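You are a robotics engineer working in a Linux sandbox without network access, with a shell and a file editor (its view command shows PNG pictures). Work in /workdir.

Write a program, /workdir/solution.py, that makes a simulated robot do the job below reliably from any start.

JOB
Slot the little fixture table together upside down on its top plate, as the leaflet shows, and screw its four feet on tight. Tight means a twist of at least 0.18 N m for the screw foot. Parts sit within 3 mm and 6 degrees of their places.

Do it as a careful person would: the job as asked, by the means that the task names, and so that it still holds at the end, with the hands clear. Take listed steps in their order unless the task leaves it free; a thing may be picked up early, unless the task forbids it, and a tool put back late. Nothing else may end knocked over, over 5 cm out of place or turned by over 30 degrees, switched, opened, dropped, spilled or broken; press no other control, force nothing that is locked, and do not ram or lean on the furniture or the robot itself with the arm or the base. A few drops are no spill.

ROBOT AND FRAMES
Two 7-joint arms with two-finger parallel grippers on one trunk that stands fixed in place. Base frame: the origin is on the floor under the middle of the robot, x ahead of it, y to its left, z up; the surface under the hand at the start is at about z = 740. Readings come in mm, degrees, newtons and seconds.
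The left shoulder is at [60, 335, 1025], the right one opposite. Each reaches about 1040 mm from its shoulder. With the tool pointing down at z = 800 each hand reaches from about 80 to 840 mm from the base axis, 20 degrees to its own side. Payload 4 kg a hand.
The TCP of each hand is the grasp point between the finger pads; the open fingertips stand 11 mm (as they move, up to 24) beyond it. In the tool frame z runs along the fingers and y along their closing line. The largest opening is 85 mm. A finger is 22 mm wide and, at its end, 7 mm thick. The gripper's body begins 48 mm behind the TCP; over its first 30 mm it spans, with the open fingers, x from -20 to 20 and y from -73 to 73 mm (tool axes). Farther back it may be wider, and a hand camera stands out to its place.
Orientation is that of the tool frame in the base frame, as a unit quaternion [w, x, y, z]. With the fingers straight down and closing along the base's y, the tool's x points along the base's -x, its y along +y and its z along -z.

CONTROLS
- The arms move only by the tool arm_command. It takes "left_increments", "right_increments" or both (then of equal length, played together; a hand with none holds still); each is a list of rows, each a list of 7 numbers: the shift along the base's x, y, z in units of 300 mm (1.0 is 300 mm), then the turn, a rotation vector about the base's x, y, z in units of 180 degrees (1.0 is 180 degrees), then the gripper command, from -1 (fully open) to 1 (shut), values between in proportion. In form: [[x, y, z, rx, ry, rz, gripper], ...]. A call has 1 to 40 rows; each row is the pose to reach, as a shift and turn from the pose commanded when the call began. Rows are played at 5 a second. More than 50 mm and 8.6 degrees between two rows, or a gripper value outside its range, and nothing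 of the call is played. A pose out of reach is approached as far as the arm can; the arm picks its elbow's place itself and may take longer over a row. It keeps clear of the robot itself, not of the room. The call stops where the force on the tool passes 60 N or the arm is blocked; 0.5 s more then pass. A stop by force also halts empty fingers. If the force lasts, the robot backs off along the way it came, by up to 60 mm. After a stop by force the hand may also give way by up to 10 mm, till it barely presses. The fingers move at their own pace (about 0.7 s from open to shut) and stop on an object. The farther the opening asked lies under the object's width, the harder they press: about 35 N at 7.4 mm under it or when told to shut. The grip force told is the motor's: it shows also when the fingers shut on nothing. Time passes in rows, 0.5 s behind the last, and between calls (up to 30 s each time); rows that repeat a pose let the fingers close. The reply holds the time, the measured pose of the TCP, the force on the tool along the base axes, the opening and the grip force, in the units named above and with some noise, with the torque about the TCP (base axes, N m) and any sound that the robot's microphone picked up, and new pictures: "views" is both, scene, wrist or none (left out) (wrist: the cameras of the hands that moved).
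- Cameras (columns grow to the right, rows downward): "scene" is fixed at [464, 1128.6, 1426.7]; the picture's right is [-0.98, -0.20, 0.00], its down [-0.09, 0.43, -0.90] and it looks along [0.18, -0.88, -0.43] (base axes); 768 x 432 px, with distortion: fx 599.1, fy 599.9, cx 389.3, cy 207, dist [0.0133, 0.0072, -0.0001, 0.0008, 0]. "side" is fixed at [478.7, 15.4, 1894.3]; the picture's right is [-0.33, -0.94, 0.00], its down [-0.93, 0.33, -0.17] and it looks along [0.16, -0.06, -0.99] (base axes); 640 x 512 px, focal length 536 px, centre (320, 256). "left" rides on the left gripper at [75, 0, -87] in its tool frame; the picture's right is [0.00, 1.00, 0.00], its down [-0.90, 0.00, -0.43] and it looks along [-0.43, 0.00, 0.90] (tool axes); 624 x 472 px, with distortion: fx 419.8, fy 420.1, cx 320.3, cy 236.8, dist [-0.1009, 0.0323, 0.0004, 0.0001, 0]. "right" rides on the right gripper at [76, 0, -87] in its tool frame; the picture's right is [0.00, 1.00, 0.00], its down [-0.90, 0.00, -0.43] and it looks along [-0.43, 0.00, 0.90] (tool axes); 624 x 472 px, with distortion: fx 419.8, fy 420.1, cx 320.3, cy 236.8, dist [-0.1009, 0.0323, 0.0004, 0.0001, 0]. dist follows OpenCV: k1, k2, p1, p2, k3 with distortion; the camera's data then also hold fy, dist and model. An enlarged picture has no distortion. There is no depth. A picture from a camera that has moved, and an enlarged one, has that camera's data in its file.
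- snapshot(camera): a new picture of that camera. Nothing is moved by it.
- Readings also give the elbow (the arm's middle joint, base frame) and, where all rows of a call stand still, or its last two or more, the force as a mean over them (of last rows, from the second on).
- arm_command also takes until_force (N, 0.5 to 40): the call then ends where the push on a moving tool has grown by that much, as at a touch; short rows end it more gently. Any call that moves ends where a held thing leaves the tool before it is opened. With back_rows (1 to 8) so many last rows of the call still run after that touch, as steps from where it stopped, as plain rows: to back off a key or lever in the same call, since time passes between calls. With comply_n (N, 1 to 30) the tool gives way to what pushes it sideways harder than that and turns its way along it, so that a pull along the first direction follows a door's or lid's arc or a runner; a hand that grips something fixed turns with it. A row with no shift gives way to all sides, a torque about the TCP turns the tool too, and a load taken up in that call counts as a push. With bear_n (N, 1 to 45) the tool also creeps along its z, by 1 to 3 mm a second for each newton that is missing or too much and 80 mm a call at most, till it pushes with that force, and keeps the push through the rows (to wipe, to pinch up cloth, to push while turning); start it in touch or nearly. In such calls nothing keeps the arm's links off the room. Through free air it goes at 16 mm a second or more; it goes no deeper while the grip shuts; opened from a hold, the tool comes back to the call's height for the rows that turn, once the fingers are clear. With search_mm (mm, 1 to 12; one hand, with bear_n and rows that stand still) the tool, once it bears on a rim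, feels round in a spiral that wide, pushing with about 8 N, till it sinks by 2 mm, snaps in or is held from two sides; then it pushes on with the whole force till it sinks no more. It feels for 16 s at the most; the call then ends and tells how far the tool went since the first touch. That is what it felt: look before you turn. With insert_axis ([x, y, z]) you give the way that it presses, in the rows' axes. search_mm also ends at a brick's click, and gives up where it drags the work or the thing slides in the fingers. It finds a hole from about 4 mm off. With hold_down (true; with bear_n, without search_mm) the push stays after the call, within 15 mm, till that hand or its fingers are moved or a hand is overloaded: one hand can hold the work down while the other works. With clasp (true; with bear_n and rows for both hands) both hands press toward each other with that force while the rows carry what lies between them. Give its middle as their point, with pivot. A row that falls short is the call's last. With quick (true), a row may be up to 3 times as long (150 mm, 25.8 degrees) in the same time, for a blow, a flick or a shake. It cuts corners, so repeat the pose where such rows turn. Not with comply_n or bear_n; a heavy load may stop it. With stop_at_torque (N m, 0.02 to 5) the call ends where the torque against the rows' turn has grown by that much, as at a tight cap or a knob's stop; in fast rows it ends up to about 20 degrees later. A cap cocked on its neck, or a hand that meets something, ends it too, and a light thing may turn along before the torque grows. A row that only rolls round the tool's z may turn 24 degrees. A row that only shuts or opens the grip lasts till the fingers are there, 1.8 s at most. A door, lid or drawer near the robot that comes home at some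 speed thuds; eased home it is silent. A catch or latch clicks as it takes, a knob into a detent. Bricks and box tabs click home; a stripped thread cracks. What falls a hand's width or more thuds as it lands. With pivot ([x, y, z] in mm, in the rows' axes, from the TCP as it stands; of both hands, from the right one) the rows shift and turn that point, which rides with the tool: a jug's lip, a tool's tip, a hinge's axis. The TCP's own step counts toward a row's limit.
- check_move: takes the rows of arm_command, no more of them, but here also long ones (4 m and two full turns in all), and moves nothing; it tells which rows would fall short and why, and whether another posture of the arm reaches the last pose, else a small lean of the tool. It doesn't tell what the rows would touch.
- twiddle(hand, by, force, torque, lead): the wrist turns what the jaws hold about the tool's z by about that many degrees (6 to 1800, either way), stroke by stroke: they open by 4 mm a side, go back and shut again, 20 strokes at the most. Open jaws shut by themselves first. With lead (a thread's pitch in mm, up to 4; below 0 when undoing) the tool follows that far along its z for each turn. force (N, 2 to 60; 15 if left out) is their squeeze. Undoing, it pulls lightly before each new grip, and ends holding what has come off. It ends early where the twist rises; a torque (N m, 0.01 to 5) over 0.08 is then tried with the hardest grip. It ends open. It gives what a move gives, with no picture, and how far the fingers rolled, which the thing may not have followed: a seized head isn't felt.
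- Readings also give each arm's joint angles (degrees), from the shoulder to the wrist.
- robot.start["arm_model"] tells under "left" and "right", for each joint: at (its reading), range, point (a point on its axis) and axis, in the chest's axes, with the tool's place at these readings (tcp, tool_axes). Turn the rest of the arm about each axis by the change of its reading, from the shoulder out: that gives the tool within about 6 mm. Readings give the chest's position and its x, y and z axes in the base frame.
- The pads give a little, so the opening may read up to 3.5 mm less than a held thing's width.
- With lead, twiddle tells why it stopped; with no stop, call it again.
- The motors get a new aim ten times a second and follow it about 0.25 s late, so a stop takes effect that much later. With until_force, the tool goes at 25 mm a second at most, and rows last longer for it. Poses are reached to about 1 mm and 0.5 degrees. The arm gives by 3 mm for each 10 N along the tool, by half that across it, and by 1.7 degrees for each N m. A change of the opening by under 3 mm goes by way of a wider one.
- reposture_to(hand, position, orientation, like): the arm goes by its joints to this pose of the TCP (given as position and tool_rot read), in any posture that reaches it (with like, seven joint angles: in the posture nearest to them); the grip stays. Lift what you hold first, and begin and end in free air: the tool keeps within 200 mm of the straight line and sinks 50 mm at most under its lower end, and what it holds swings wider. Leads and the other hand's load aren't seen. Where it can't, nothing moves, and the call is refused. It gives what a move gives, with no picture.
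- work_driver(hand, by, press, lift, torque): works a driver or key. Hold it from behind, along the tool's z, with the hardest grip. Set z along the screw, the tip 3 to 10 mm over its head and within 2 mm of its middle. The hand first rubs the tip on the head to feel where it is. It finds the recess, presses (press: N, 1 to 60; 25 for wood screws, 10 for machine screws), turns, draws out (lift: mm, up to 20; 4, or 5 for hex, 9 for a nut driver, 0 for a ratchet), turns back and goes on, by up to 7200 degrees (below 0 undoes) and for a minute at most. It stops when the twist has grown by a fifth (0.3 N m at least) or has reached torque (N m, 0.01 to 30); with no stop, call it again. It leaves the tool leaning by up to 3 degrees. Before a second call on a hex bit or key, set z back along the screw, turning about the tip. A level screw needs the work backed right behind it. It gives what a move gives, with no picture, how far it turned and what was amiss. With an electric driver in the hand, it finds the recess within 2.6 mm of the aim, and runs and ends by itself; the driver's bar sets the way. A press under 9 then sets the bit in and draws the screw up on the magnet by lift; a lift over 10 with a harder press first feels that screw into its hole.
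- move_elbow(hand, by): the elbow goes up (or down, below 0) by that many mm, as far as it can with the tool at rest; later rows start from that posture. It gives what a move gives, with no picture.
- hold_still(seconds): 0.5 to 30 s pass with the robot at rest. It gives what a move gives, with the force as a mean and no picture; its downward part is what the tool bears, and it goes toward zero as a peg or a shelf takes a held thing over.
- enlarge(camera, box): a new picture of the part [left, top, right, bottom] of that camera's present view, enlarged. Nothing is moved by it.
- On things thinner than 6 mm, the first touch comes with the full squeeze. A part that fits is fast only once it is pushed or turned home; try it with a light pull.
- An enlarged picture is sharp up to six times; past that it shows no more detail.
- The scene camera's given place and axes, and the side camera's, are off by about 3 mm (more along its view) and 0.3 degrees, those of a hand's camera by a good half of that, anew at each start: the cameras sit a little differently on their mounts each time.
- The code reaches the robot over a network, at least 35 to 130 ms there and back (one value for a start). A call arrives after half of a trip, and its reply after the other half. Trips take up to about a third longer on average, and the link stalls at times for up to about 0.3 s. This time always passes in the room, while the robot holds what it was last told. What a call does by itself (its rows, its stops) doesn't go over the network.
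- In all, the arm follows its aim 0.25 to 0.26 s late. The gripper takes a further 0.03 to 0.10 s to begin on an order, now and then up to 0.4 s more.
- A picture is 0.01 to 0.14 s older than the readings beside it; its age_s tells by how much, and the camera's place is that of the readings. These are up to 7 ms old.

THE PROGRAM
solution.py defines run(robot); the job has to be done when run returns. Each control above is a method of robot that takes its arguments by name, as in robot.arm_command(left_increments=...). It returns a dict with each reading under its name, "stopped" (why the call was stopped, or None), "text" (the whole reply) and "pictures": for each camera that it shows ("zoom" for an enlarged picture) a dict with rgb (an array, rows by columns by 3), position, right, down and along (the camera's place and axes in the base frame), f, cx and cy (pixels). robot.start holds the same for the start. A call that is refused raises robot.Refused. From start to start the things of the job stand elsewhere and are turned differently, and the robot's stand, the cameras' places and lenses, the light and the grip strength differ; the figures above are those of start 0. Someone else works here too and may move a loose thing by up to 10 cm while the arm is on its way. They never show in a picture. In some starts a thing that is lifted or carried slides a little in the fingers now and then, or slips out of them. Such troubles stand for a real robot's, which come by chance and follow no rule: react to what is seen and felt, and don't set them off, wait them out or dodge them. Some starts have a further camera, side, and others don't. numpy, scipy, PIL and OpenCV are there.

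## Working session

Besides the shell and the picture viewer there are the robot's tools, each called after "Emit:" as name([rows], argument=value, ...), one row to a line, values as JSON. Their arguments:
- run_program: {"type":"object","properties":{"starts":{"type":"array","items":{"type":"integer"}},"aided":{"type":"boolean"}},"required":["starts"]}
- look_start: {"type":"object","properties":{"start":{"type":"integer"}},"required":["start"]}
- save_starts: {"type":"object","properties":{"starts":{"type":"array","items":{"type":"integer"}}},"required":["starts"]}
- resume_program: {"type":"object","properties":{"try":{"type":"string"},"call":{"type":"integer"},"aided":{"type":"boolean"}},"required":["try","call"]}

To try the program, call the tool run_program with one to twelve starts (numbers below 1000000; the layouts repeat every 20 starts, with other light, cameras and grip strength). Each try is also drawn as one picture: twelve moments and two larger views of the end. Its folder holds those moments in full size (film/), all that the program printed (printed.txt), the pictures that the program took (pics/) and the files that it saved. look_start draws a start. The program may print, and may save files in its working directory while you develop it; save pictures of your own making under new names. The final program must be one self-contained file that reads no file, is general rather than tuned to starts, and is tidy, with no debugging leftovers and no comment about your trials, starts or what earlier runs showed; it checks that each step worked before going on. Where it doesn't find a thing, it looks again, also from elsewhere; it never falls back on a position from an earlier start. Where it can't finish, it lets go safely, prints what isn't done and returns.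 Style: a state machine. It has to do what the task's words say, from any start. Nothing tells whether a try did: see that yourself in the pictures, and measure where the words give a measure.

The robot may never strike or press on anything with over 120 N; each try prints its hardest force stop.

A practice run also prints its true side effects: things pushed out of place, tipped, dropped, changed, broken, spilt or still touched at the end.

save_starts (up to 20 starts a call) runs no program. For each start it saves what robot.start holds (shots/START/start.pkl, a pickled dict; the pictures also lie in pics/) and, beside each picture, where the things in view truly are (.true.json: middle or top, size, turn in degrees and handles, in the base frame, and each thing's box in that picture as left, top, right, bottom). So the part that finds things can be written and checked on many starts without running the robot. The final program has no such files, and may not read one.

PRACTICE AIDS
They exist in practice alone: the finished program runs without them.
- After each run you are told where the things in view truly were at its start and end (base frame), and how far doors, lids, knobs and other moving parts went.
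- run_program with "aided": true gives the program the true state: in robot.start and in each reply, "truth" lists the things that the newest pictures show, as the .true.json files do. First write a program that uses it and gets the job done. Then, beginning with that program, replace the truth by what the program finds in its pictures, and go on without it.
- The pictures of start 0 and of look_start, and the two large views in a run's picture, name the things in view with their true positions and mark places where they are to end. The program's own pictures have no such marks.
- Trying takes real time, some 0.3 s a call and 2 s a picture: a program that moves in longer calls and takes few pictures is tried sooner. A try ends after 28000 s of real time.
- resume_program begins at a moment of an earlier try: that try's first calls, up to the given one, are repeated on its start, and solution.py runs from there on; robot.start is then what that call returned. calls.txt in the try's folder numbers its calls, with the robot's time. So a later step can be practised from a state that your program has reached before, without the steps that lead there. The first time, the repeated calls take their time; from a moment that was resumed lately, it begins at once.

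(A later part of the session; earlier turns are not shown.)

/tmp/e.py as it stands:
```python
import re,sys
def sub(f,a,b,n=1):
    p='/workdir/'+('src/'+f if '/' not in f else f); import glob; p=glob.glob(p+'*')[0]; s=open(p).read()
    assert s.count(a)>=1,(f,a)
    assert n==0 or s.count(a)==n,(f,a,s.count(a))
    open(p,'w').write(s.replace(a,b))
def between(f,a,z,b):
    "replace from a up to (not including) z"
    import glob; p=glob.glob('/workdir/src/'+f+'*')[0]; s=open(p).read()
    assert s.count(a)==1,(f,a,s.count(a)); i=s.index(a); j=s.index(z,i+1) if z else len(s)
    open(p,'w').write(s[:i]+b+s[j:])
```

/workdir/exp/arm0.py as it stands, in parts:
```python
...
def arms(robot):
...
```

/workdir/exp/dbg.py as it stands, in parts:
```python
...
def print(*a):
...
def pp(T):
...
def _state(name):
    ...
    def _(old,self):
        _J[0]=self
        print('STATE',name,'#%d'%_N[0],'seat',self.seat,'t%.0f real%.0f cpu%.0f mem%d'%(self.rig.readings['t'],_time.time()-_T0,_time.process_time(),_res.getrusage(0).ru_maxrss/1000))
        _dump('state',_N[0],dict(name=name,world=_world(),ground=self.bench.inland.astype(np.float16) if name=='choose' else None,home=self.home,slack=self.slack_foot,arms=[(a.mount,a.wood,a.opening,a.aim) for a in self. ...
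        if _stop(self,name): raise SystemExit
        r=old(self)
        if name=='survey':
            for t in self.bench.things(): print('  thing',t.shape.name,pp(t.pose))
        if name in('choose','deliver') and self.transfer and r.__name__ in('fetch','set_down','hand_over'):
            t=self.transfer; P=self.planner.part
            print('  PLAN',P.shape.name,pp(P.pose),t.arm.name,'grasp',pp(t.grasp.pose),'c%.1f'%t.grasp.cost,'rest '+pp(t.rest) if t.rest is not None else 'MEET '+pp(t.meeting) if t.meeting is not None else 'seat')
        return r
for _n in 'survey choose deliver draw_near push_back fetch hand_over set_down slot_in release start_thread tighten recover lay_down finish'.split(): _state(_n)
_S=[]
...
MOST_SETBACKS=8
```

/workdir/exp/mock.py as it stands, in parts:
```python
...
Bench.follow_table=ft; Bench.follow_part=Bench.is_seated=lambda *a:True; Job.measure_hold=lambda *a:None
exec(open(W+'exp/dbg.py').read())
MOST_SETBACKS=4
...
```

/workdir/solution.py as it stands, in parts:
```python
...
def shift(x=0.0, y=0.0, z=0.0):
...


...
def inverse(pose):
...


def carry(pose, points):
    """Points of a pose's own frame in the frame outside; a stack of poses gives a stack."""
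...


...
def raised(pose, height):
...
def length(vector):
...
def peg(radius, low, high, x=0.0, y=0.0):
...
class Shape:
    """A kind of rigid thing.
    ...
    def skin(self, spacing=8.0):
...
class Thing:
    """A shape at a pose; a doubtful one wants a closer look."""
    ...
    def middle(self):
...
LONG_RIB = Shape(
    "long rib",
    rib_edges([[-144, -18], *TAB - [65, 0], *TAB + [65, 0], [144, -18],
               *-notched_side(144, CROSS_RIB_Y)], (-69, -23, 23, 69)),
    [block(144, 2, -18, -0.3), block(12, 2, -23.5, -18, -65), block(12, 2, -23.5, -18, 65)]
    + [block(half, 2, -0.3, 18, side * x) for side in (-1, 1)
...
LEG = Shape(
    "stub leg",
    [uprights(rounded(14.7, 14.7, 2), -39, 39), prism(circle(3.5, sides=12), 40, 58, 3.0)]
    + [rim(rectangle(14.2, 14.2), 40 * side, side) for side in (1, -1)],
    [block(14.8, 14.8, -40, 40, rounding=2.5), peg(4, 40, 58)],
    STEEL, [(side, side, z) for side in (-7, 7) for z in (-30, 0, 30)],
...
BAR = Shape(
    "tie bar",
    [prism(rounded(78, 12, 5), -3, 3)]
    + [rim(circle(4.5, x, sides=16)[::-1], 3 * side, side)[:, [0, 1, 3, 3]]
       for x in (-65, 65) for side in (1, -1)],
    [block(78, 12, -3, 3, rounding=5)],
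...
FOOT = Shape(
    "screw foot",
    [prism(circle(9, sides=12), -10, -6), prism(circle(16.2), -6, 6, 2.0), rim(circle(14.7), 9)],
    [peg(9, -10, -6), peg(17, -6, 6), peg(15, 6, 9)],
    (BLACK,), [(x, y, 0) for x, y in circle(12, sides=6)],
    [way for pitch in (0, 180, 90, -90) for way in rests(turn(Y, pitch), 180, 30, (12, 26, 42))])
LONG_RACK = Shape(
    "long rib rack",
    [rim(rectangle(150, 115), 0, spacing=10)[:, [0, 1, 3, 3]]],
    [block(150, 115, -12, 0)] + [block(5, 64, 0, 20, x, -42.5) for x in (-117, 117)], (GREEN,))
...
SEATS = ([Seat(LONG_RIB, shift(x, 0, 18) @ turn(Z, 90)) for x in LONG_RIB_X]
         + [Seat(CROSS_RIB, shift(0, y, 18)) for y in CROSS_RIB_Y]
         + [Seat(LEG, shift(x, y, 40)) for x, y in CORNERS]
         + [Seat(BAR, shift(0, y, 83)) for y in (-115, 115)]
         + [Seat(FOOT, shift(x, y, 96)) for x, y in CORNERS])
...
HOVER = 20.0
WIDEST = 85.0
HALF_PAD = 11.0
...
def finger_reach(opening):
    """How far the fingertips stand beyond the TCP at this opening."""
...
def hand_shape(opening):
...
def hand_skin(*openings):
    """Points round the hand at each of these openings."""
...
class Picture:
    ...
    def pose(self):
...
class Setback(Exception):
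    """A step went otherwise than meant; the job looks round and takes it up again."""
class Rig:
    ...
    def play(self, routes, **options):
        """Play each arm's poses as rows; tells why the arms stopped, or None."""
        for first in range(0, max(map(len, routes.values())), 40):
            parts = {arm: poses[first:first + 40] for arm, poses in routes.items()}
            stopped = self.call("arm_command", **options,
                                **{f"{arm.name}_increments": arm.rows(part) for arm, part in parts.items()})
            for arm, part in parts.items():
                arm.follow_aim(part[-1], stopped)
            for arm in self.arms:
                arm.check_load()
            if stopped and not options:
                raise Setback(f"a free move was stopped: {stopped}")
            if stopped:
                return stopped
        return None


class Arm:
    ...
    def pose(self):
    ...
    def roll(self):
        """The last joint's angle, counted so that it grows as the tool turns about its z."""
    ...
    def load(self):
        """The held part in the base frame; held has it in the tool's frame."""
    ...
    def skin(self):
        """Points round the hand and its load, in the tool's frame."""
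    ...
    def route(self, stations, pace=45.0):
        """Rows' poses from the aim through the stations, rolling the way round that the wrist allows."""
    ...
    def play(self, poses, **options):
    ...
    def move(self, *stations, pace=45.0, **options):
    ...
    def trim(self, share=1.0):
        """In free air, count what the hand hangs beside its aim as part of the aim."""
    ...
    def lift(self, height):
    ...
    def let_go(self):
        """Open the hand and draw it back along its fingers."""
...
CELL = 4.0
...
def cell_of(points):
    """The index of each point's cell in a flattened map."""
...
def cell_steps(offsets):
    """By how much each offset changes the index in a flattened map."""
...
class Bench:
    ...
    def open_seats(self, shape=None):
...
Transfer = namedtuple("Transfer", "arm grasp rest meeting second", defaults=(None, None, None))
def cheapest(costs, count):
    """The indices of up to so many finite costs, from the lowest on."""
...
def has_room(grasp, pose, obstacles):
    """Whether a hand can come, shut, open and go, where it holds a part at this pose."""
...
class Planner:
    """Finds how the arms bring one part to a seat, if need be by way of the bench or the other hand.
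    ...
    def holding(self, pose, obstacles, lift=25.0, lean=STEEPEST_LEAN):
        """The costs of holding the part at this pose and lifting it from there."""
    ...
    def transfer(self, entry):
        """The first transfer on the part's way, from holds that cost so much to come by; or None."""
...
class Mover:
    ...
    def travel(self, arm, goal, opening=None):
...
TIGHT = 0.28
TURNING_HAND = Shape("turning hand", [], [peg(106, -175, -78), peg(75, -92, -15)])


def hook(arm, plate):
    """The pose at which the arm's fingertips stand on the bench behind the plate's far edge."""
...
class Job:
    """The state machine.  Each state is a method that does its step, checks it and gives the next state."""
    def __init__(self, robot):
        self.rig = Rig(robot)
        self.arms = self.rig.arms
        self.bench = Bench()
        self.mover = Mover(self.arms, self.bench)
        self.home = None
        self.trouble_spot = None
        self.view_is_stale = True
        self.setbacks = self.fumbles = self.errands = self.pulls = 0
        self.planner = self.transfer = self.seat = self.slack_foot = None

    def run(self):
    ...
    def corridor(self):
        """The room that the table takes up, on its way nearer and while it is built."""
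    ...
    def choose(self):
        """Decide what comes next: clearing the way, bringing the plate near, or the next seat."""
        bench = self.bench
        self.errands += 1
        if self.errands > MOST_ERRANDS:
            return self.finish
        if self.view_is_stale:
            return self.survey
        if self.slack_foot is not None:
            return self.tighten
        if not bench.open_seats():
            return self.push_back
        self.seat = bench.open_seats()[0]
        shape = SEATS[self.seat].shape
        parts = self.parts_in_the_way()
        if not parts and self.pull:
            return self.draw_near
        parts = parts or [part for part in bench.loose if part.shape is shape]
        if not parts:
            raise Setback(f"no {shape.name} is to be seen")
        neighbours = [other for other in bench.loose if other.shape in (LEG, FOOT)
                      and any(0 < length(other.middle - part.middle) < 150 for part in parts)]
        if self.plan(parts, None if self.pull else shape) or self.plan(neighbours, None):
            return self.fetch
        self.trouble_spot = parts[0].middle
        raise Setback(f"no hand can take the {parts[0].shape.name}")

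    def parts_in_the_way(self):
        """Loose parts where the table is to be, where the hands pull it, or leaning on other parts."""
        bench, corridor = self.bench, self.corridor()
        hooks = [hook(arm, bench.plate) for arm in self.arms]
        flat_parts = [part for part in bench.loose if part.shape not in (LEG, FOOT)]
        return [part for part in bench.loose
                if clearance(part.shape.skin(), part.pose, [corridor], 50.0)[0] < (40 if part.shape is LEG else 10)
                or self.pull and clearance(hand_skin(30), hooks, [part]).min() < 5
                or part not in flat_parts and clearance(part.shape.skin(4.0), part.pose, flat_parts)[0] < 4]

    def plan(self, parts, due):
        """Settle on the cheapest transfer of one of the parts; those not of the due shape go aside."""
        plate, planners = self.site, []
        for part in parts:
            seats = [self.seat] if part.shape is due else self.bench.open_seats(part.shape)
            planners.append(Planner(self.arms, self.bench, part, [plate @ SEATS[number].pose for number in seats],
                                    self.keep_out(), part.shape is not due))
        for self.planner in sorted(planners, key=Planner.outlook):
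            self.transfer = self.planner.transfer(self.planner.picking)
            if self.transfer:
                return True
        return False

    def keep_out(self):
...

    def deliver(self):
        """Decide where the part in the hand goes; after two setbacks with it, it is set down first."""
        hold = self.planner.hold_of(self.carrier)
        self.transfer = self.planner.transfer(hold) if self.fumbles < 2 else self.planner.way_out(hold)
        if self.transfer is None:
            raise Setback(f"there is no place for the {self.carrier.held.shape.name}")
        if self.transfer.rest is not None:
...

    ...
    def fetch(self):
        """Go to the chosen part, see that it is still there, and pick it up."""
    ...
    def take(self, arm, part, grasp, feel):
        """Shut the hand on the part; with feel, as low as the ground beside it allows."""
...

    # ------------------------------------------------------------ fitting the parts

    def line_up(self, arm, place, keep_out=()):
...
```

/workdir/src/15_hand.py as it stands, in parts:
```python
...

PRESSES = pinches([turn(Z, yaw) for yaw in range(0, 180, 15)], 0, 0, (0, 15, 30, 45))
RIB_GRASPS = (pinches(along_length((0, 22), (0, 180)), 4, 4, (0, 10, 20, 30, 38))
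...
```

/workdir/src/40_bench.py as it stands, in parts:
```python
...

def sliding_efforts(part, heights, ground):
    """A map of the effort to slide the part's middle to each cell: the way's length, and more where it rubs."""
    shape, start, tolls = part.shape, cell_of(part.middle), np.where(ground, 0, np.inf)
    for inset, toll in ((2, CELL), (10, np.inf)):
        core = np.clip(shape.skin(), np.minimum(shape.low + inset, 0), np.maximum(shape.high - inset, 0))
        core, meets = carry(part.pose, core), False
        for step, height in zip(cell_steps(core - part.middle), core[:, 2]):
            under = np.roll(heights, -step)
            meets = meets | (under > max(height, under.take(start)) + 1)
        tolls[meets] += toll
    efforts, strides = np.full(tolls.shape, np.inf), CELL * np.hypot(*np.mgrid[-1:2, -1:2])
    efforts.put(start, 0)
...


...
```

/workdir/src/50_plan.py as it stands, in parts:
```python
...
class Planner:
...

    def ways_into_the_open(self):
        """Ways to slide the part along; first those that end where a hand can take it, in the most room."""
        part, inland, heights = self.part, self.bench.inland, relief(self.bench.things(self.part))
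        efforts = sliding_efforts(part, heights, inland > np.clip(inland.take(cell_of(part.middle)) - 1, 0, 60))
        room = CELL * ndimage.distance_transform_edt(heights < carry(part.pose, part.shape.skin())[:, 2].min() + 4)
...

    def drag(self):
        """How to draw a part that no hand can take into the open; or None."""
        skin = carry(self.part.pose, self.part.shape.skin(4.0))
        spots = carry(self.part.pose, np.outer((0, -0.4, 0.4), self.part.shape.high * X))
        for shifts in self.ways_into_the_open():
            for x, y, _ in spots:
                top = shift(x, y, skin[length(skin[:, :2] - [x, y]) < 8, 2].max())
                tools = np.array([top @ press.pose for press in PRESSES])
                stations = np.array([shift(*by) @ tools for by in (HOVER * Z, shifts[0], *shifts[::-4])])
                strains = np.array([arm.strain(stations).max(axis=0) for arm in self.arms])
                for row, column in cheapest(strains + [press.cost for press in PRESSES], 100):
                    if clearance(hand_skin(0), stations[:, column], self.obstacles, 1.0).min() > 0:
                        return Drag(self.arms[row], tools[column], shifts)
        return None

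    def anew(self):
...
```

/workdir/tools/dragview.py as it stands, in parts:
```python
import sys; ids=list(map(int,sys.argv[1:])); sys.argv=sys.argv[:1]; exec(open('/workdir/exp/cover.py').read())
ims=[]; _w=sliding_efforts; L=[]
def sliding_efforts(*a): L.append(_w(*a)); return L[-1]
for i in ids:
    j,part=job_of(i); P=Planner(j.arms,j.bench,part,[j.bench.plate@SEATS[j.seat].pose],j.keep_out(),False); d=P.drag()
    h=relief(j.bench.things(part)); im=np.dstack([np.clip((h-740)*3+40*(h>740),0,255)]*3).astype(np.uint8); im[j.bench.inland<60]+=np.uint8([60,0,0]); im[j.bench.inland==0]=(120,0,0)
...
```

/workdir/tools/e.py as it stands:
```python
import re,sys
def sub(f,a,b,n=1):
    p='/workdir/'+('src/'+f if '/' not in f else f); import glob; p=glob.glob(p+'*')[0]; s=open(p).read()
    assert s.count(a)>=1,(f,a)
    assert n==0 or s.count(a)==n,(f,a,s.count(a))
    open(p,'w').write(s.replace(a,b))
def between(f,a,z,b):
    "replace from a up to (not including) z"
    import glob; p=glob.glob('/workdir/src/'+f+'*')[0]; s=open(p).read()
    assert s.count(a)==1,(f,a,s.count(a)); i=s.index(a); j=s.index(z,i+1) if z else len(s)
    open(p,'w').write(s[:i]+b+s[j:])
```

View /workdir/v/a.png

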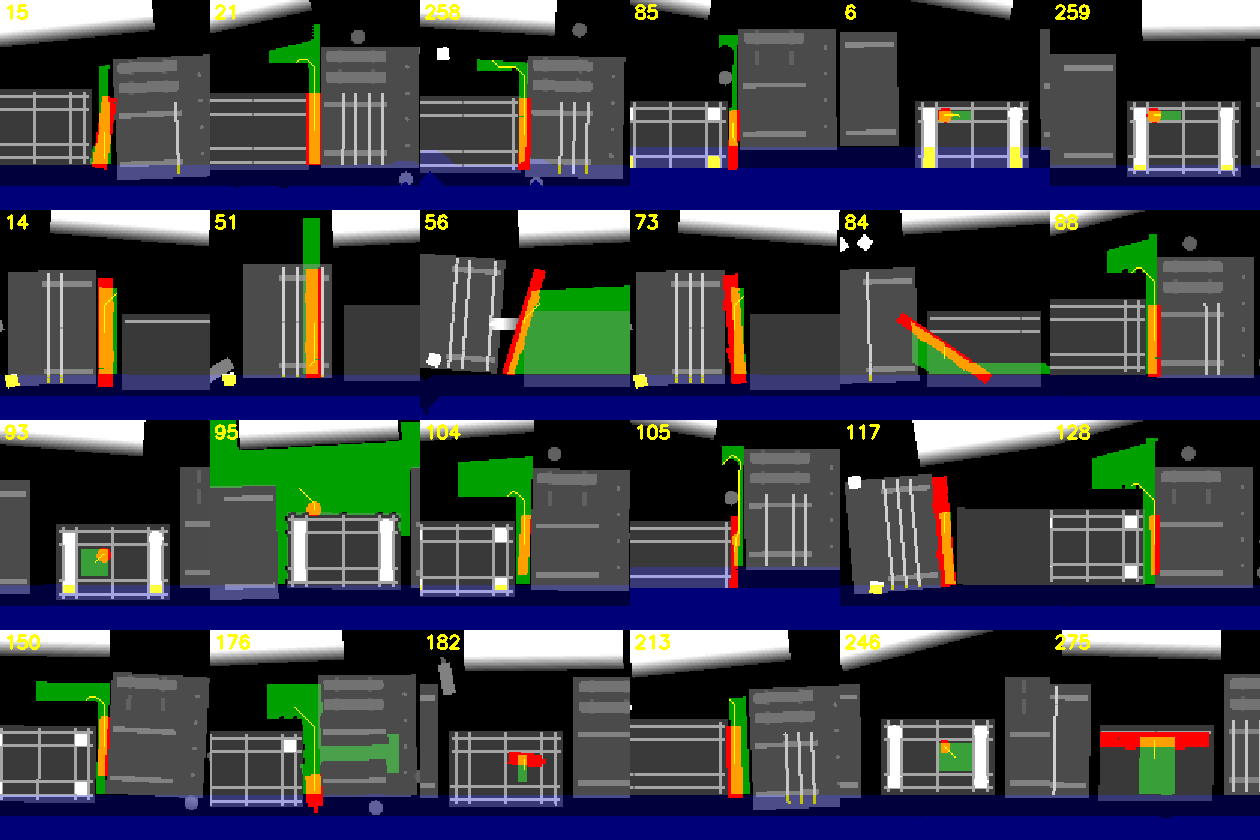

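```bash
cd /workdir && cat > /tmp/ed.py <<'E'
exec(open('/workdir/tools/e.py').read())
between('40','def sliding_efforts(','    efforts, strides','''def sliding_efforts(part, heights, ground):
    """A map of the effort to slide the part's middle to each cell: the way's length, and more where it rubs."""
    shape, start, tolls = part.shape, cell_of(part.middle), np.where(ground, 0, np.inf)
    for inset, toll in ((2, CELL), (10, np.inf)):
        core = np.clip(shape.skin(), np.minimum(shape.low + inset, 0), np.maximum(shape.high - inset, 0))
        meets = False
        for step, point in zip(cell_steps(carry(part.pose, core) - part.middle), carry(part.pose, shape.skin())):
            under = np.roll(heights, -step)
            meets = meets | (under > max(point[2] + 3, under.take(start) + 1))
        tolls[meets] += toll
''')
sub('50','- 1, 0, 60))','- 1, 0, 85))')
sub('50','hand_skin(0), stations','hand_skin(NEARLY_SHUT), stations')
sub('15','WIDEST = 85.0','WIDEST, NEARLY_SHUT = 85.0, 1.0')
sub('15','for yaw in range(0, 180, 15)], 0, 0, (0, 15, 30, 45))','for yaw in range(0, 180, 15)], NEARLY_SHUT, 0, (0, 15, 30, 45))')
sub('50','''    def ways_into_the_open(self):''','''    def hindrances(self):
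        """The small loose parts that stand in the way of the best grasp which nothing else hinders."""
        small = [thing for thing in self.obstacles if thing.shape in (LEG, BAR, FOOT)]
        costs = self.holding(self.part.pose, [thing for thing in self.obstacles if thing not in small]) + self.costs
        return [thing for _, column in cheapest(costs, 1) for thing in small
                if not has_room(self.grasps[column], self.part.pose, [thing])]

    def ways_into_the_open(self):''')
between('60','        parts = self.parts_in_the_way()\n','    def parts_in_the_way','''        parts = self.parts_in_the_way()
        if not parts and self.pull:
            return self.draw_near
        self.wanted = parts or [part for part in bench.loose if part.shape is shape]
        if not self.wanted:
            raise Setback(f"no {shape.name} is to be seen")
        return self.fetch if self.plan(self.wanted, None if self.pull else shape) else self.make_room

    def make_room(self):
        """Decide how to free a part that no hand can take: set aside what hinders, or draw it into the open."""
        self.setbacks += 1
        for part in sorted(self.wanted, key=lambda each: not each.doubtful) if self.setbacks < MOST_SETBACKS else []:
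            self.trouble_spot = part.middle
            planner = self.planner_for(part, None)
            if self.plan(planner.hindrances(), None, [Thing(BERTH, shift(*part.middle))]):
                return self.fetch
            self.planner, self.transfer = planner, planner.drag()
            if self.transfer:
                return self.drag
        raise Setback(f"no hand can take the {self.wanted[0].shape.name}")

''')
between('60','    def plan(self, parts, due):','    def deliver(self):','''    def planner_for(self, part, due, keep_out=()):
        """A planner that takes the part to the next seat if it has the due shape, and else aside."""
        seats = [self.seat] if part.shape is due else self.bench.open_seats(part.shape)
        hooks = [Thing(hand_shape(30), hook(arm, self.bench.plate)) for arm in self.arms if self.pull]
        return Planner(self.arms, self.bench, part, [self.site @ SEATS[number].pose for number in seats],
                       [self.corridor(), *hooks, *keep_out], part.shape is not due)

    def plan(self, parts, due, keep_out=()):
        """Settle on the cheapest transfer of one of the parts; tells whether there is one."""
        for self.planner in sorted((self.planner_for(part, due, keep_out) for part in parts), key=Planner.outlook):
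            self.transfer = self.planner.transfer(self.planner.picking)
            if self.transfer:
                return True
        return False

''')
sub('60','''        self.planner = self.transfer = self.seat = self.slack_foot = None
''','''        self.wanted = []
        self.planner = self.transfer = self.seat = self.slack_foot = None
''')
sub('60','''peg(75, -92, -15)])
''','''peg(75, -92, -15)])
BERTH = Shape("berth", [], [peg(90, 0, 100)])
''')
sub('60','''    # ------------------------------------------------------------ fitting the parts
''','''    def drag(self):
        """Press the fingertips on the part and slide it into the open."""
        part, (arm, tool, shifts) = self.planner.part, self.transfer
        self.mover.travel(arm, raised(tool, HOVER), NEARLY_SHUT)
        if not arm.move(raised(tool, -8), pace=3, until_force=3):
            raise Setback(f"the {arm.name} hand does not feel the {part.shape.name}")
        pressed = raised(arm.aim, -9)
        arm.play(arm.route([pressed], 3) + [shift(*by) @ pressed for by in shifts], until_force=35)
        arm.lift(70)
        arm.trim()
        self.trouble_spot, self.view_is_stale = part.middle + shifts[-1], True
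        return self.survey

    # ------------------------------------------------------------ fitting the parts
''')
sub('exp/dbg.py',"'survey choose deliver","'make_room drag survey choose deliver")
sub('exp/dbg.py',"if name in('choose','deliver') and","if name=='make_room' and r.__name__=='drag': print('  PLAN drag',self.planner.part.shape.name,pp(self.planner.part.pose),self.transfer.arm.name,pp(self.transfer.tool),self.transfer.shifts[-1])\n        if name in('choose','deliver','make_room') and")
sub('exp/cover.py',"Planner(j.arms,j.bench,part,[j.bench.plate@SEATS[j.seat].pose],j.keep_out(),False)","j.planner_for(part,part.shape)")
sub('tools/dragview.py',"Planner(j.arms,j.bench,part,[j.bench.plate@SEATS[j.seat].pose],j.keep_out(),False)","j.planner_for(part,part.shape)")
E
python3 /tmp/ed.py; cat > exp/scn1.py <<'E'

def _script(j):
    B=j.bench; j.seat=0
    def drag(part):
        j.planner=j.planner_for(part,None); j.transfer=j.planner.drag()
        if not j.transfer: return j.choose
        print('  PLAN drag',part.shape.name,pp(part.pose),j.transfer.arm.name,pp(j.transfer.tool),j.transfer.shifts[-1]); return j.drag
    far=max([p for p in B.loose if p.shape is BAR],key=lambda p:p.middle[0])
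    if j.plan([far],None): yield j.fetch
    yield drag(B.loose[-1])
    rib=min([p for p in B.loose if p.shape is LONG_RIB],key=lambda p:length(p.middle-B.plate[:3,3]))
    P=j.planner_for(rib,None); pick=np.where([g.opening==14 for g in P.grasps],P.picking,np.inf); (r,c),=cheapest(pick,1)
    j.planner,j.transfer=P,Transfer(j.arms[r],P.grasps[c]); j.fetch(); a=j.arms[r]
    rack=next(f for f in B.fixtures if f.shape is LONG_RACK); goal=rack.pose@shift(0,-126,20); goal[:3,:3]=a.load.pose[:3,:3]
    j.mover.travel(a,raised(goal,40)@inverse(a.held.pose)); a.move(goal@inverse(a.held.pose),pace=5,until_force=5); j.trouble_spot=a.load.middle; a.let_go()
    yield j.survey
    rib=min([p for p in B.loose if p.shape is LONG_RIB],key=lambda p:length(p.middle-B.plate[:3,3]))
    yield drag(rib)
    raise SystemExit
_G=[]
def _ch(self):
    if not _G: _G.append(_script(self))
    return next(_G[0])
Job.choose=_ch
E
cat src/*.py exp/dbg.py exp/scn1.py > solution.py; python3 -c "import solution"
```

```text
(no output)
```

```bash
cd /workdir && cat > /tmp/ed.py <<'E'
exec(open('/workdir/tools/e.py').read())
sub('60','''        if stopped:
            arm.move(arm.aim @ shift(z=finger_reach(grasp.opening) - finger_reach(grasp.width)))
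''','''        if stopped:
            growth = finger_reach(grasp.width) - finger_reach(grasp.opening)
            arm.move(arm.aim @ shift(z=-growth) if grasp.square else raised(arm.aim, -2.5))
''')
E
python3 /tmp/ed.py; cat src/*.py exp/dbg.py exp/scn1.py > solution.py; python3 -c "import solution"
```

```text
(no output)
```

Emit:
run_program(starts=[46,27])

```text
start 46: the program ran to its end; ended at 513 s after 345 calls; force stops 0; side effects: none; picture: runs/025_start46/film.png
truly, at the start (base frame, mm): long rib middle [741.0, 417.0, 775.0], turned 1.0 degrees; long rib middle [741.0, 382.0, 775.0], turned 1.0 degrees; long rib middle [742.0, 347.0, 775.0], turned 1.0 degrees; long rib middle [743.0, 312.0, 775.0], turned 1.0 degrees; cross rib middle [685.0, -115.0, 774.0], turned 0.0 degrees; cross rib middle [685.0, -150.0, 774.0], turned 0.0 degrees; cross rib middle [685.0, -185.0, 774.0], turned 0.0 degrees; cross rib middle [685.0, -220.0, 774.0], turned 0.0 degrees; cross rib middle [685.0, -255.0, 774.0], turned 0.0 degrees; stub leg middle [590.0, 515.0, 801.0], turned 34.0 degrees; stub leg middle [863.0, 568.0, 789.0], turned -59.0 degrees; stub leg middle [720.0, 516.0, 801.0], turned 135.0 degrees; stub leg middle [731.0, 238.0, 795.0], turned 55.0 degrees; tie bar middle [823.0, -185.0, 762.0], turned -90.0 degrees; tie bar middle [877.0, -185.0, 762.0], turned -90.0 degrees; screw foot middle [771.0, -55.0, 755.0], turned -114.0 degrees
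truly, at the end (base frame, mm): long rib middle [741.0, 417.0, 775.0], turned 1.0 degrees; long rib middle [741.0, 382.0, 775.0], turned 1.0 degrees; long rib middle [742.0, 347.0, 775.0], turned 1.0 degrees; long rib middle [746.0, 275.0, 748.0], turned 1.0 degrees; cross rib middle [685.0, -115.0, 774.0], turned 0.0 degrees; cross rib middle [685.0, -150.0, 774.0], turned 0.0 degrees; cross rib middle [685.0, -185.0, 774.0], turned 0.0 degrees; cross rib middle [685.0, -220.0, 774.0], turned 0.0 degrees; cross rib middle [685.0, -255.0, 774.0], turned 0.0 degrees; stub leg middle [590.0, 515.0, 801.0], turned 34.0 degrees; stub leg middle [863.0, 568.0, 789.0], turned -59.0 degrees; stub leg middle [720.0, 516.0, 801.0], turned 135.0 degrees; stub leg middle [731.0, 238.0, 795.0], turned 55.0 degrees; tie bar middle [823.0, -185.0, 762.0], turned -90.0 degrees; tie bar middle [877.0, -185.0, 762.0], turned -90.0 degrees; screw foot middle [772.0, -70.0, 752.0], turned -114.0 degrees
filled 0 setbacks 1 t 512.8 real 1176 cpu 814

start 27: the program ran to its end; ended at 565 s after 366 calls; force stops 0; side effects: none; picture: runs/025_start27/film.png
truly, at the start (base frame, mm): long rib middle [750.0, 195.0, 775.0], turned -5.0 degrees; long rib middle [747.0, 160.0, 775.0], turned -5.0 degrees; long rib middle [744.0, 125.0, 775.0], turned -5.0 degrees; long rib middle [741.0, 90.0, 775.0], turned -5.0 degrees; cross rib middle [677.0, -301.0, 774.0], turned 0.0 degrees; cross rib middle [677.0, -336.0, 774.0], turned 0.0 degrees; cross rib middle [677.0, -371.0, 774.0], turned 0.0 degrees; cross rib middle [677.0, -406.0, 774.0], turned 0.0 degrees; cross rib middle [677.0, -441.0, 774.0], turned 0.0 degrees; stub leg middle [618.0, 294.0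, 801.0], turned -19.0 degrees; stub leg middle [550.0, 204.0, 789.0], turned 77.0 degrees; stub leg middle [893.0, -55.0, 789.0], turned -172.0 degrees; stub leg middle [685.0, 259.0, 801.0], turned -96.0 degrees; tie bar middle [815.0, -370.0, 762.0], turned -90.0 degrees; tie bar middle [869.0, -370.0, 762.0], turned -90.0 degrees; screw foot middle [732.0, -620.0, 749.0], turned -6.0 degrees
truly, at the end (base frame, mm): long rib middle [750.0, 195.0, 775.0], turned -5.0 degrees; long rib middle [747.0, 160.0, 775.0], turned -5.0 degrees; long rib middle [744.0, 125.0, 775.0], turned -5.0 degrees; long rib middle [694.0, 59.0, 750.0], turned 1.0 degrees; cross rib middle [677.0, -301.0, 774.0], turned 0.0 degrees; cross rib middle [677.0, -336.0, 774.0], turned 0.0 degrees; cross rib middle [677.0, -371.0, 774.0], turned 0.0 degrees; cross rib middle [677.0, -406.0, 774.0], turned 0.0 degrees; cross rib middle [677.0, -441.0, 774.0], turned 0.0 degrees; stub leg middle [618.0, 294.0, 801.0], turned -19.0 degrees; stub leg middle [550.0, 204.0, 789.0], turned 77.0 degrees; stub leg middle [893.0, -55.0, 789.0], turned -172.0 degrees; stub leg middle [685.0, 259.0, 801.0], turned -96.0 degrees; tie bar middle [815.0, -370.0, 762.0], turned -90.0 degrees; tie bar middle [869.0, -370.0, 762.0], turned -90.0 degrees; screw foot middle [732.0, -620.0, 749.0], turned -6.0 degrees
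filled 0 setbacks 0 t 565.1 real 1004 cpu 609
```

```bash
cd /workdir && for s in 46 27; do echo == $s; grep -v "^   #\|thing\|  part " runs/025_start$s/log.txt | cut -c1-330; grep -A9 "STATE drag" runs/025_start$s/log.txt | grep "until\|STATE" | cut -c1-150; done
```

```text
== 46
STATE survey #2 seat None t0 real2 cpu1 mem101
  mounts [-0.64, 0.39, 1.09, -0.09, -0.07, 0.05] [1.42, -1.52, -5.07, 0.02, -0.09, 0.04] [750.1 89.8 745.9 y-0]
  table True 0.93 [750.2 89.8 745.9 y-0] [0.  0.1 0. ]
  SEARCH stub leg [589.4 514.9 792.0 y34] 0.91>0.91*0.98 [862.7 568.0 780.0 y33] 0.84>0.84*1.00 [719.2 515.6 792.0 y47] 0.81>0.81*1.00 [731.1 237.9 785.9 y55] 0.79>0.79*1.00 | next (936 43 0.48>0.59*0.78)
  SEARCH screw foot [706.6 -387.5 750.0 y150] 0.44>0.80*1.00 [648.8 -382.3 750.0 y150] 0.86>0.86*1.00 [667.8 -72.6 750.0 y0] 0.84>0.84*1.00 [770.9 -55.2 755.9 y63] 0.81>0.81*1.00 | next
  PLAN drag screw foot [770.9 -55.2 755.9 y63] right [768.3 -56.7 791.1 y30 t165>30] [-44.  40.   0.]
STATE drag #85 seat 0 t90 real155 cpu77 mem359
STATE survey #93 seat 0 t135 real179 cpu77 mem359
  table True 0.93 [750.2 89.6 745.9 y0] [ 0.  -0.2  0.1]
  SEARCH screw foot [772.7 -69.8 752.0 y87 t23>-99] 0.81>0.81*0.99 | next (648 -382 0.57>0.82*0.86)
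  SEARCH screw foot [772.6 -69.8 752.2 y86 t23>-98] 0.82>0.82*0.99 | next (648 -382 0.57>0.83*0.88)
STATE fetch #169 seat 0 t222 real294 cpu128 mem359
STATE survey #183 seat 0 t272 real319 cpu128 mem359
  table True 0.89 [750.2 89.8 745.9 y-0] [ 0.   0.1 -0.1]
  SEARCH long rib [745.1 292.1 760.8 y1 t31>91] 0.54>0.79*1.00 | next (1078 -518 0.37>0.51*1.00)
  SEARCH screw foot [772.3 -69.7 753.5 y89 t21>-95] 0.78>0.78*0.96 | next (706 -387 0.62>0.81*0.76)
  SEARCH long rib [745.1 292.1 760.8 y1 t31>91] 0.54>0.79*1.00 | next (1074 -511 0.49>0.49*1.00)
  SEARCH screw foot [772.4 -69.5 753.0 y88 t23>-97] 0.78>0.78*0.98 | next (706 -387 0.61>0.81*0.78)
  PLAN drag long rib [745.1 292.1 760.8 y1 t31>91] left [745.1 292.1 801.5 y45 t180>45] [ 16. -20.   0.]
STATE drag #261 seat 0 t373 real733 cpu469 mem636
Setback: the left hand does not feel the long rib.
STATE recover #266 seat 0 t410 real751 cpu469 mem636
STATE survey #267 seat 0 t412 real752 cpu469 mem636
  table True 0.94 [750.2 89.7 745.9 y-0] [-0.  -0.1  0. ]
  SEARCH long rib [745.7 277.3 749.4 y1 t71>91] 0.94>0.94*0.81 | next
  SEARCH screw foot [772.3 -69.6 752.6 y86 t23>-95] 0.82>0.82*1.00 | next
  SEARCH long rib [745.7 277.3 749.4 y1 t71>91] 0.94>0.94*0.81 | next
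  SEARCH screw foot [772.3 -69.7 752.6 y86 t23>-96] 0.81>0.81*1.00 | next
STATE drag #85 seat 0 t90 real155 cpu77 mem359
   #91 r t129 until_=3 n=11 [768.3 -56.1 790.6] F [0 1 2] Tz -0.01 w 0.2 J [ 28  67  26  44 -32  59  23] s-23 stopped in row 10 (right hand): touch
   #92 r t133 until_=35 n=16 [723.7 -16.6 781.4] F [1 0 1] Tz -0.01 w 0.2 J [ 35  64  26  55 -31  52  21] s-21
STATE survey #93 seat 0 t135 real179 cpu77 mem359
STATE drag #261 seat 0 t373 real733 cpu469 mem636
   #266 l t410 until_=3 n=11 [747.2 292.5 792.8] F [0 0 0] Tz 0.02 w 0.0 J [  2  67  -2  40   2  73 -48] s3
STATE recover #266 seat 0 t410 real751 cpu469 mem636
STATE survey #267 seat 0 t412 real752 cpu469 mem636
== 27
STATE survey #2 seat None t0 real2 cpu1 mem101
  mounts [0.29, -1.91, -2.84, 0.03, -0.11, 0.03] [1.06, 0.44, -2.68, 0.09, -0.05, 0.29] [750.1 -110.3 745.8 y-0]
  table True 0.93 [750.0 -110.3 745.8 y-0] [-0.  0.  0.]
  SEARCH stub leg [617.5 294.1 792.0 y72] 0.90>0.90*1.00 [893.5 -55.3 780.0 y7] 0.86>0.86*1.00 [550.2 203.8 780.0 y79] 0.83>0.83*1.00 [684.3 258.8 792.0 y84] 0.82>0.82*1.00 | next (963 -38 0.52>0.56*0.80)
  SEARCH screw foot [731.3 -620.3 750.0 y59] 0.87>0.87*1.00 [637.6 -573.2 750.0 y59] 0.87>0.87*1.00 [932.9 -537.5 750.0 y31] 0.84>0.84*1.00 [673.6 -494.9 762.0 y17] 0.68>0.71*1.00 | next (1063 -707 0.33>0.70*0.80)
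  PLAN drag screw foot [673.6 -494.9 762.0 y17] right [671.5 -492.8 797.2 y-45 t165>-45] [128. -76.   0.]
STATE drag #85 seat 0 t97 real155 cpu71 mem350
STATE survey #92 seat 0 t147 real186 cpu71 mem350
  table True 0.89 [750.1 -110.5 745.8 y0] [ 0.1 -0.2  0.1]
  SEARCH screw foot [692.2 -520.1 768.9 y-122 t91>-36] 0.54>0.70*0.98 | next (1097 -709 0.37>0.43*1.00)
  SEARCH screw foot [692.2 -520.2 768.7 y-42 t90>-37] 0.57>0.67*0.94 | next (1097 -709 0.37>0.43*1.00) (1013 -714 0.32>0.34*1.00)
STATE fetch #170 seat 0 t244 real314 cpu130 mem350
STATE survey #183 seat 0 t294 real343 cpu130 mem350
  table True 0.90 [750.4 -110.5 745.8 y-0] [ 0.2  0.1 -0.1]
  SEARCH long rib [739.4 60.5 763.5 y175] 0.44>0.83*1.00 | next
  SEARCH screw foot [692.3 -520.3 768.7 y-113 t86>-32] 0.58>0.67*1.00 | next (942 -708 0.44>0.60*1.00) (1065 -705 0.42>0.62*1.00)
  SEARCH screw foot [692.4 -520.3 767.8 y-127 t89>-34] 0.56>0.72*0.98 | next (1065 -705 0.42>0.62*1.00) (959 -703 0.39>0.39*1.00)
  PLAN drag long rib [739.4 60.5 763.5 y175] left [736.6 59.7 807.7 y15 t165>15] [-120.  -12.    0.]
STATE drag #261 seat 0 t400 real580 cpu292 mem577
STATE survey #268 seat 0 t443 real601 cpu292 mem577
  table True 0.90 [750.3 -110.0 745.8 y-0] [-0.1  0.4 -0. ]
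  SEARCH long rib [694.6 61.8 751.3 y1 t75>91] 0.94>0.94*1.00 | next
  SEARCH screw foot [692.1 -519.9 768.7 y-33 t90>-38] 0.72>0.72*0.99 | next (947 -715 0.35>0.42*1.00) (1031 -712 0.32>0.47*0.80)
  SEARCH long rib [694.5 61.8 751.3 y1 t75>91] 0.94>0.94*1.00 | next (947 -707 0.32>0.46*1.00)
  SEARCH screw foot [692.0 -519.9 768.7 y-38 t90>-38] 0.59>0.63*0.97 | next (1055 -710 0.30>0.37*1.00)
STATE drag #85 seat 0 t97 real155 cpu71 mem350
   #90 r t136 until_=3 n=11 [ 671.9 -492.8  796.8] F [0 1 1] Tz -0.01 w 0.0 J [ -7  50   7  80   5  38 -38] s-4 stopped in row 10 (right hand): touch
   #91 r t145 until_=35 n=39 [ 798.9 -568.3  786.3] F [ 0 -1  0] Tz -0.02 w 0.0 J [-14  72   5  31   3  64 -31] s-4
STATE survey #92 seat 0 t147 real186 cpu71 mem350
STATE drag #261 seat 0 t400 real580 cpu292 mem577
   #266 l t433 until_=3 n=11 [736.   60.3 807.2] F [0 0 0] Tz 0.01 w 0.0 J [ 23  62  -7  49  19  58 -49] s7 stopped in row 10 (left hand): touch
   #267 l t441 until_=35 n=35 [615.1  48.7 797.7] F [ 1 -1  0] Tz 0.05 w 0.0 J [ 31  50  -3  79  20  42 -62] s2
STATE survey #268 seat 0 t443 real601 cpu292 mem577
```

```bash
cd /workdir && cat tools/crop tools/stock; tools/crop 25 27 1065 -705 750 183 260; cat src/20_vision.py
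```

```text
#!/usr/bin/env python3
"crop RUN START x y z [first last]: crops round a point, with worlds/N drawn"
exec(open('/workdir/tools/lib.py').read())
r,s,*c=map(int,sys.argv[1:]); M=meta((r,s)); end=min([n for k,n,d in M if k=='state' and d['name']=='choose']+[999])
P=pics((r,s),range(*c[3:5]) if c[3:] else range(end+1)); c=np.array(c[:3],float); ims=[]
for n,p in P.items():
    if p.shows(c[None])[0]:
        h=int(65*p.focal/length(p.eye-c)); u=p.project(c).astype(int); im=cv2.copyMakeBorder(p.rgb[:,:,::-1],h,h,h,h,0)[u[1]:u[1]+2*h,u[0]:u[0]+2*h]; im=cv2.resize(im,(208,208)); cv2.putText(im,str(n),(4,20),0,.7,(0,255,255),2); ims.append(im)
show(ims[-12:],6)
#!/usr/bin/env python3
"stock RUN:START ... : redo the first survey offline"
exec(open('/workdir/tools/lib.py').read())
_s=open(W+'exp/dbg.py').read(); exec(_s[_s.index('_search=search'):]); pp=lambda T:'[%d %d t%d]'%(*T[:2,3],angle_between(T[:3,2],Z))
for a in sys.argv[1:]:
    r,s=map(int,a.split(':')); M=meta((r,s)); end=min([n for k,n,d in M if k=='state' and d['name']=='choose']+[999])
    P=list(pics((r,s),range(end+1)).values()); arms=[P[0].arm,P[0].arm.other]; t=time.time()
    for a in arms: a.wood=wood_colour([p for p in P if p.arm is a])
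    B=Bench(); B.plate=find_board(PLATE,P,[])[0]
    for _ in range(4): B.plate=calibrate(arms,B.plate,P[:20],[])
    B.take_stock(P)
    out=[]; t_=lambda L:[(x.shape.name,x.pose) for x in L]
    for q in truth(s):
        c=[p for p in B.loose if p.shape.name==q['name']]
        d=min([length(carry(p.pose,[0,0,9*(p.shape is LEG)-2.75*(p.shape is LONG_RIB)])-q['centre']) for p in c]+[999])
        if d>3: out.append('%s@%s off %.0f'%(q['name'],q['centre'],d))
    if len(B.loose)==19: pickle.dump(dict(plate=B.plate,filled=B.filled,fixtures=t_(B.fixtures),loose=t_(B.loose),loads=[],ground=B.inland),open(W+'worlds/%d.pkl'%(s%20),'wb'))
    print(r,s,'%.0fs'%(time.time()-t),'missing',[B.missing(x) for x in HANDLING],out)


# ---------------------------------------------------------------- pictures

FLAT = np.diag([10.0, 10.0, 0.01, 0.001, 0.001, 10.0])
FREE = np.diag([10.0, 10.0, 10.0, 10.0, 10.0, 10.0])
WOOD_RGB = np.array([170, 135, 98], np.float32)
TONE_UNIT = 1e-4
DIRECTIONS = 8


class Picture:
    """An undistorted picture from a hand's camera, with the hands that may be in it."""

    def __init__(self, data, arm):
        self.rgb = data["rgb"]
        self.size = np.array(self.rgb.shape[1::-1])
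        self.focal = data["f"]
        self.centre = np.array([data["cx"], data["cy"]]) - 0.5
        self.arm = arm
        self.tool = arm.pose
        self.hands = [Thing(Shape("hand", [], finger_blocks(arm.width) + HAND_BODY[:1]), arm.pose), arm.other.hand]
        smooth = cv2.GaussianBlur(self.rgb.astype(np.float32), (0, 0), 0.7)
        self.tones = (np.log(smooth + 20.0) / TONE_UNIT).astype(np.uint16)

    @property
    def pose(self):
        return self.tool @ self.arm.mount

    @property
    def eye(self):
        return self.pose[:3, 3]

    @cached_property
    def colours(self):
        """The name of each pixel's colour, with the bench's wood as the white balance."""
        rgb = cv2.GaussianBlur(self.rgb.astype(np.float32), (0, 0), 1.0) * WOOD_RGB / self.arm.wood
        red, green, blue = np.moveaxis(np.log(rgb + 8.0), -1, 0)
        colours = np.select(
            [red - green > 0.5, (red - green < -0.14) & (blue - green < -0.07), rgb[..., 1] < 62,
             (red - blue > 0.36) & (rgb[..., 1] > 82), rgb[..., 1] < 150, red - blue > 0.07],
            [RED, GREEN, BLACK, WOOD, GREY, CREAM], WHITE).astype(np.uint8)
        for hand in self.hands:
            for box in hand.shape.blocks:
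                corners = carry(hand.pose, Shape("block", [], [box]).corners())
                if ((corners - self.eye) @ self.pose[:3, 2]).min() > 10:
                    cv2.fillConvexPoly(colours, cv2.convexHull(self.project(corners).astype(np.int32)), HIDDEN)
        colours[[0, -1]] = colours[:, [0, -1]] = HIDDEN
        return colours

    def project(self, points):
        local = (points - self.eye) @ self.pose[:3, :3]
        return local[..., :2] / np.maximum(local[..., 2:], 1.0) * self.focal + self.centre

    def shows(self, points, things=()):
        """Whether each point lies in the picture, with no hand and none of the things before it."""
        pixels = self.project(points)
        shown = np.all((pixels > 3) & (pixels < self.size - 4), axis=1)
        for thing in (*self.hands, *things):
            if shown.any():
                shown[shown] = ~thing.hides(self.eye, points[shown])
        return shown

    def pixels_at(self, points):
        pixels = np.clip(self.project(points) + 0.5, 0, self.size - 1).astype(np.int32)
        return pixels[..., 1], pixels[..., 0]

    def colour_at(self, points):
        return self.colours[self.pixels_at(points)]

    def brightness_at(self, points):
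        return np.median(self.tones[self.pixels_at(points)]) * TONE_UNIT

    def edges_shown(self, thing, others):
        """The thing's edge samples that the picture should show, in the thing's own frame."""
        eye = carry(inverse(thing.pose), self.eye)
        edges = thing.shape.edges[thing.shape.facing(eye)]
        edges = edges[np.abs(np.sum(unit(edges[:, 0] - eye) * edges[:, 1], axis=1)) < 0.96]
        return edges[self.shows(carry(thing.pose, edges[:, 0]), [thing, *others])]

    def contrast_across(self, edges, pose, reach):
        """Contrast along a short line across each edge sample.

        Gives the offsets along the lines, how far a step of the pose takes each sample along its
        line, and the contrasts.
        """
        points, along = carry(pose, edges[:, 0]), edges[:, 1] @ pose[:3, :3].T
        across = unit(np.cross(along, points - self.eye))
        pixel = max(np.median(length(points - self.eye)) / self.focal, reach / 16, 0.25)
        steps = int(np.ceil(max(reach / pixel, 1.5) * 2)) + 2
        offsets = np.arange(-steps, steps + 1) * pixel / 2
        lines = points[:, None] + offsets[:, None] * across[:, None]
        tones = sum(cv2.remap(self.tones, self.project(lines + k * along[:, None]).astype(np.float32), None,
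                              cv2.INTER_LINEAR, borderMode=cv2.BORDER_REPLICATE) * (TONE_UNIT / 3)
                    for k in (-0.8, 0, 0.8))
        levers = np.c_[across, np.radians(np.cross(points - pose[:3, 3], across))]
        return offsets[2:-2], levers, length(tones[:, 4:] - tones[:, :-4])

    def nearest_edges(self, thing, others, reach):
        """For the thing's edge samples: (levers, offsets of the picture's edges, their strengths)."""
        edges = self.edges_shown(thing, others)
        if not len(edges):
            return np.zeros((0, 6)), np.zeros(0), np.zeros(0)
        offsets, levers, contrast = self.contrast_across(edges, thing.pose, reach)
        before, here, after = contrast[:, :-2], contrast[:, 1:-1], contrast[:, 2:]
        strength = np.where((here >= before) & (here > after), here ** 2 / (here ** 2 + 0.1 ** 2), 0)
        best = np.argmax(strength * np.exp(-(offsets[1:-1] / offsets[-1]) ** 2), axis=1)
        before, here, after, strength = (values[np.arange(len(best)), best]
                                         for values in (before, here, after, strength))
        fine = np.clip((after - before) / np.maximum(4 * here - 2 * before - 2 * after, 1e-6), -0.5, 0.5)
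        return levers, offsets[best + 1] + fine * (offsets[1] - offsets[0]), strength

    def edge_maps(self, distance):
        """How near each pixel lies to an edge of each direction, shrunk to a millimetre a pixel."""
        scale = min(1.0, distance / self.focal)
        tones = cv2.resize(self.tones * np.float32(TONE_UNIT), None, fx=scale, fy=scale,
                           interpolation=cv2.INTER_AREA)
        along_x, along_y = (cv2.Sobel(tones, cv2.CV_32F, *order) / 8 for order in ((1, 0), (0, 1)))
        doubled = np.sum((along_x + 1j * along_y) ** 2, axis=-1)
        doubled /= np.abs(doubled) + 0.045 ** 2
        maps = [np.maximum((-doubled * np.exp(-2j * np.pi * k / DIRECTIONS)).real, 0).astype(np.float32) ** 2
                for k in range(DIRECTIONS)]
        return scale, np.stack([cv2.GaussianBlur(cv2.dilate(layer, np.ones((3, 3))), (0, 0), 1.2)
                                for layer in maps], axis=-1)


def colour_share(pictures, points, colours, axis=()):
    """In what share of their views the points show one of the colours; 0 where there is no view."""
    right = seen = 0
    for picture in pictures:
        found = picture.colour_at(points)
        right = right + np.isin(found, colours).sum(axis=axis)
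        seen = seen + (found != HIDDEN).sum(axis=axis)
    return right / np.maximum(seen, 1)


def settle(rows, gaps, weights, amounts, reach):
    """Small amounts for which rows @ amounts meets the gaps, with no heed to those far out."""
    for scale in (1.0, 0.6, 0.4, 0.3, 0.3):
        trusted = rows.T * weights / (1 + ((gaps - rows @ amounts) / (scale * reach)) ** 2) ** 2
        amounts = np.linalg.solve(trusted @ rows + np.eye(len(amounts)), trusted @ gaps)
    return amounts


def fit(shape, pose, pictures, others=(), freedom=FREE, reaches=(3.0, 2.0, 1.2, 0.8)):
    """Draw the shape's edges onto those in the pictures.

    Each row of freedom is a step (shift, turn) that the pose may well be off by.  Gives the pose,
    and the share of the edges that are found where that pose has them.
    """
    start, amounts, support = pose, np.zeros(len(freedom)), 0.0
    for reach in reaches:
        found = [picture.nearest_edges(Thing(shape, pose), others, reach) for picture in pictures]
        levers, offsets, weights = map(np.concatenate, zip(*found))
        if len(offsets) < 10:
            return pose, 0.0
        slack = np.repeat([0.6 + 0.6 * length(pose[:3, 3] - picture.eye) / picture.focal for picture in pictures],
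                          [len(each[1]) for each in found])
        rows = levers @ freedom.T
        gaps = offsets + rows @ amounts
        amounts = settle(rows, gaps, weights, amounts, reach)
        pose = nudged(start, amounts @ freedom)
        support = np.mean(weights * (np.abs(gaps - rows @ amounts) < slack))
    return pose, support


def slide_onto(shape, pose, pictures, others, steps):
    """The pose after that one of the small steps which puts most contrast under the edges."""
    scores = np.zeros(len(steps))
    for picture in pictures:
        edges = picture.edges_shown(Thing(shape, pose), others)
        if len(edges):
            swing = np.radians(length(steps[:, 3:]).max()) * length(edges[:, 0]).max()
            offsets, levers, contrast = picture.contrast_across(edges, pose, length(steps[:, :3]).max() + swing)
            index = (steps @ levers.T - offsets[0]) / (offsets[1] - offsets[0]) + 0.5
            index = np.clip(index, 0, len(offsets) - 1).astype(np.int32)
            scores += (contrast / (contrast + 0.2))[np.arange(len(edges)), index].sum(axis=1)
    return nudged(pose, steps[np.argmax(scores - 1e-3 * length(steps))])


def in_axes(pose, spans):
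    """Six steps of these sizes along and about the pose's own axes."""
    return np.diag(spans) @ np.kron(np.eye(2), pose[:3, :3].T)


def grid_of_steps(spans, counts):
    """All sums of the steps in spans, each taken from minus to plus itself."""
    return np.array(list(itertools.product(*(np.linspace(-1, 1, count) for count in counts)))) @ spans


def flat_steps(span, turn_span):
    return grid_of_steps(np.diag([span, span, 0, 0, 0, turn_span])[[0, 1, 5]], (15, 15, 9))


def likeness(shape, poses, pictures, samples):
    """For each of many poses, how well so many of the shape's edge samples meet the pictures' edges."""
    chosen = np.random.default_rng(0).permutation(len(shape.edges))[:samples]
    edges = shape.edges[chosen]
    ends = np.r_[edges[:, 0], edges[:, 0] + edges[:, 1]]
    ends = np.c_[ends, np.ones(len(ends))].astype(np.float32).T
    sums = np.zeros((len(poses), 2))

    def meet(batch):
        local = (inverse(picture.pose) @ batch)[:, :3].astype(np.float32)
        x, y, depth = np.moveaxis(local @ ends, 1, 0)
        pixels = (x + 1j * y) * (picture.focal / np.maximum(depth, 1)) + complex(*picture.centre + 0.5)
        at, ahead = np.split(pixels, 2, axis=1)
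        layer = np.rint(np.angle(ahead - at) * (DIRECTIONS / np.pi)).astype(np.int32) % DIRECTIONS
        column, row = np.clip(at.real, 0, picture.size[0] - 1), np.clip(at.imag, 0, picture.size[1] - 1)
        shown = (shape.facing(-np.einsum("nij,ni->nj", local[..., :3], local[..., 3]), chosen)
                 & (picture.colours[row.astype(np.int32), column.astype(np.int32)] != HIDDEN))
        met = maps[np.minimum(row * scale, len(maps) - 1).astype(np.int32),
                   np.minimum(column * scale, maps.shape[1] - 1).astype(np.int32), layer]
        return np.c_[(met * shown).sum(axis=1), shown.sum(axis=1)]

    for picture in pictures:
        in_view = picture.colour_at(poses[:, :3, 3]) != HIDDEN
        if in_view.any():
            scale, maps = picture.edge_maps(np.median(length(poses[in_view, :3, 3] - picture.eye)))
            sums[in_view] += in_batches(meet, poses[in_view])
    return sums[:, 0] / (sums[:, 1] + 0.2 * len(chosen))


def best_poses(shape, batches, pictures, count):
    """So many poses out of the batches, unlike each other, at which the shape best matches the pictures."""
    shares = ((poses, colour_share(pictures, carry(poses, shape.spine), shape.colours, -1)) for poses in batches)
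    poses, share = map(np.concatenate, zip(*((poses[share > 0.6], share[share > 0.6]) for poses, share in shares)))
    for samples, keep in ((36, 8000), (240, 2000)):
        order = np.argsort(-likeness(shape, poses, pictures, samples) * share)[:keep]
        poses, share = poses[order], share[order]
    best = []
    while len(poses) and len(best) < count:
        best.append(poses[0].astype(float))
        poses = poses[(length(poses[:, :3, 3] - poses[0, :3, 3]) > 12)
                      | (angle_between(poses[:, :3, 2], poses[0, :3, 2]) > 50)]
    return best
```

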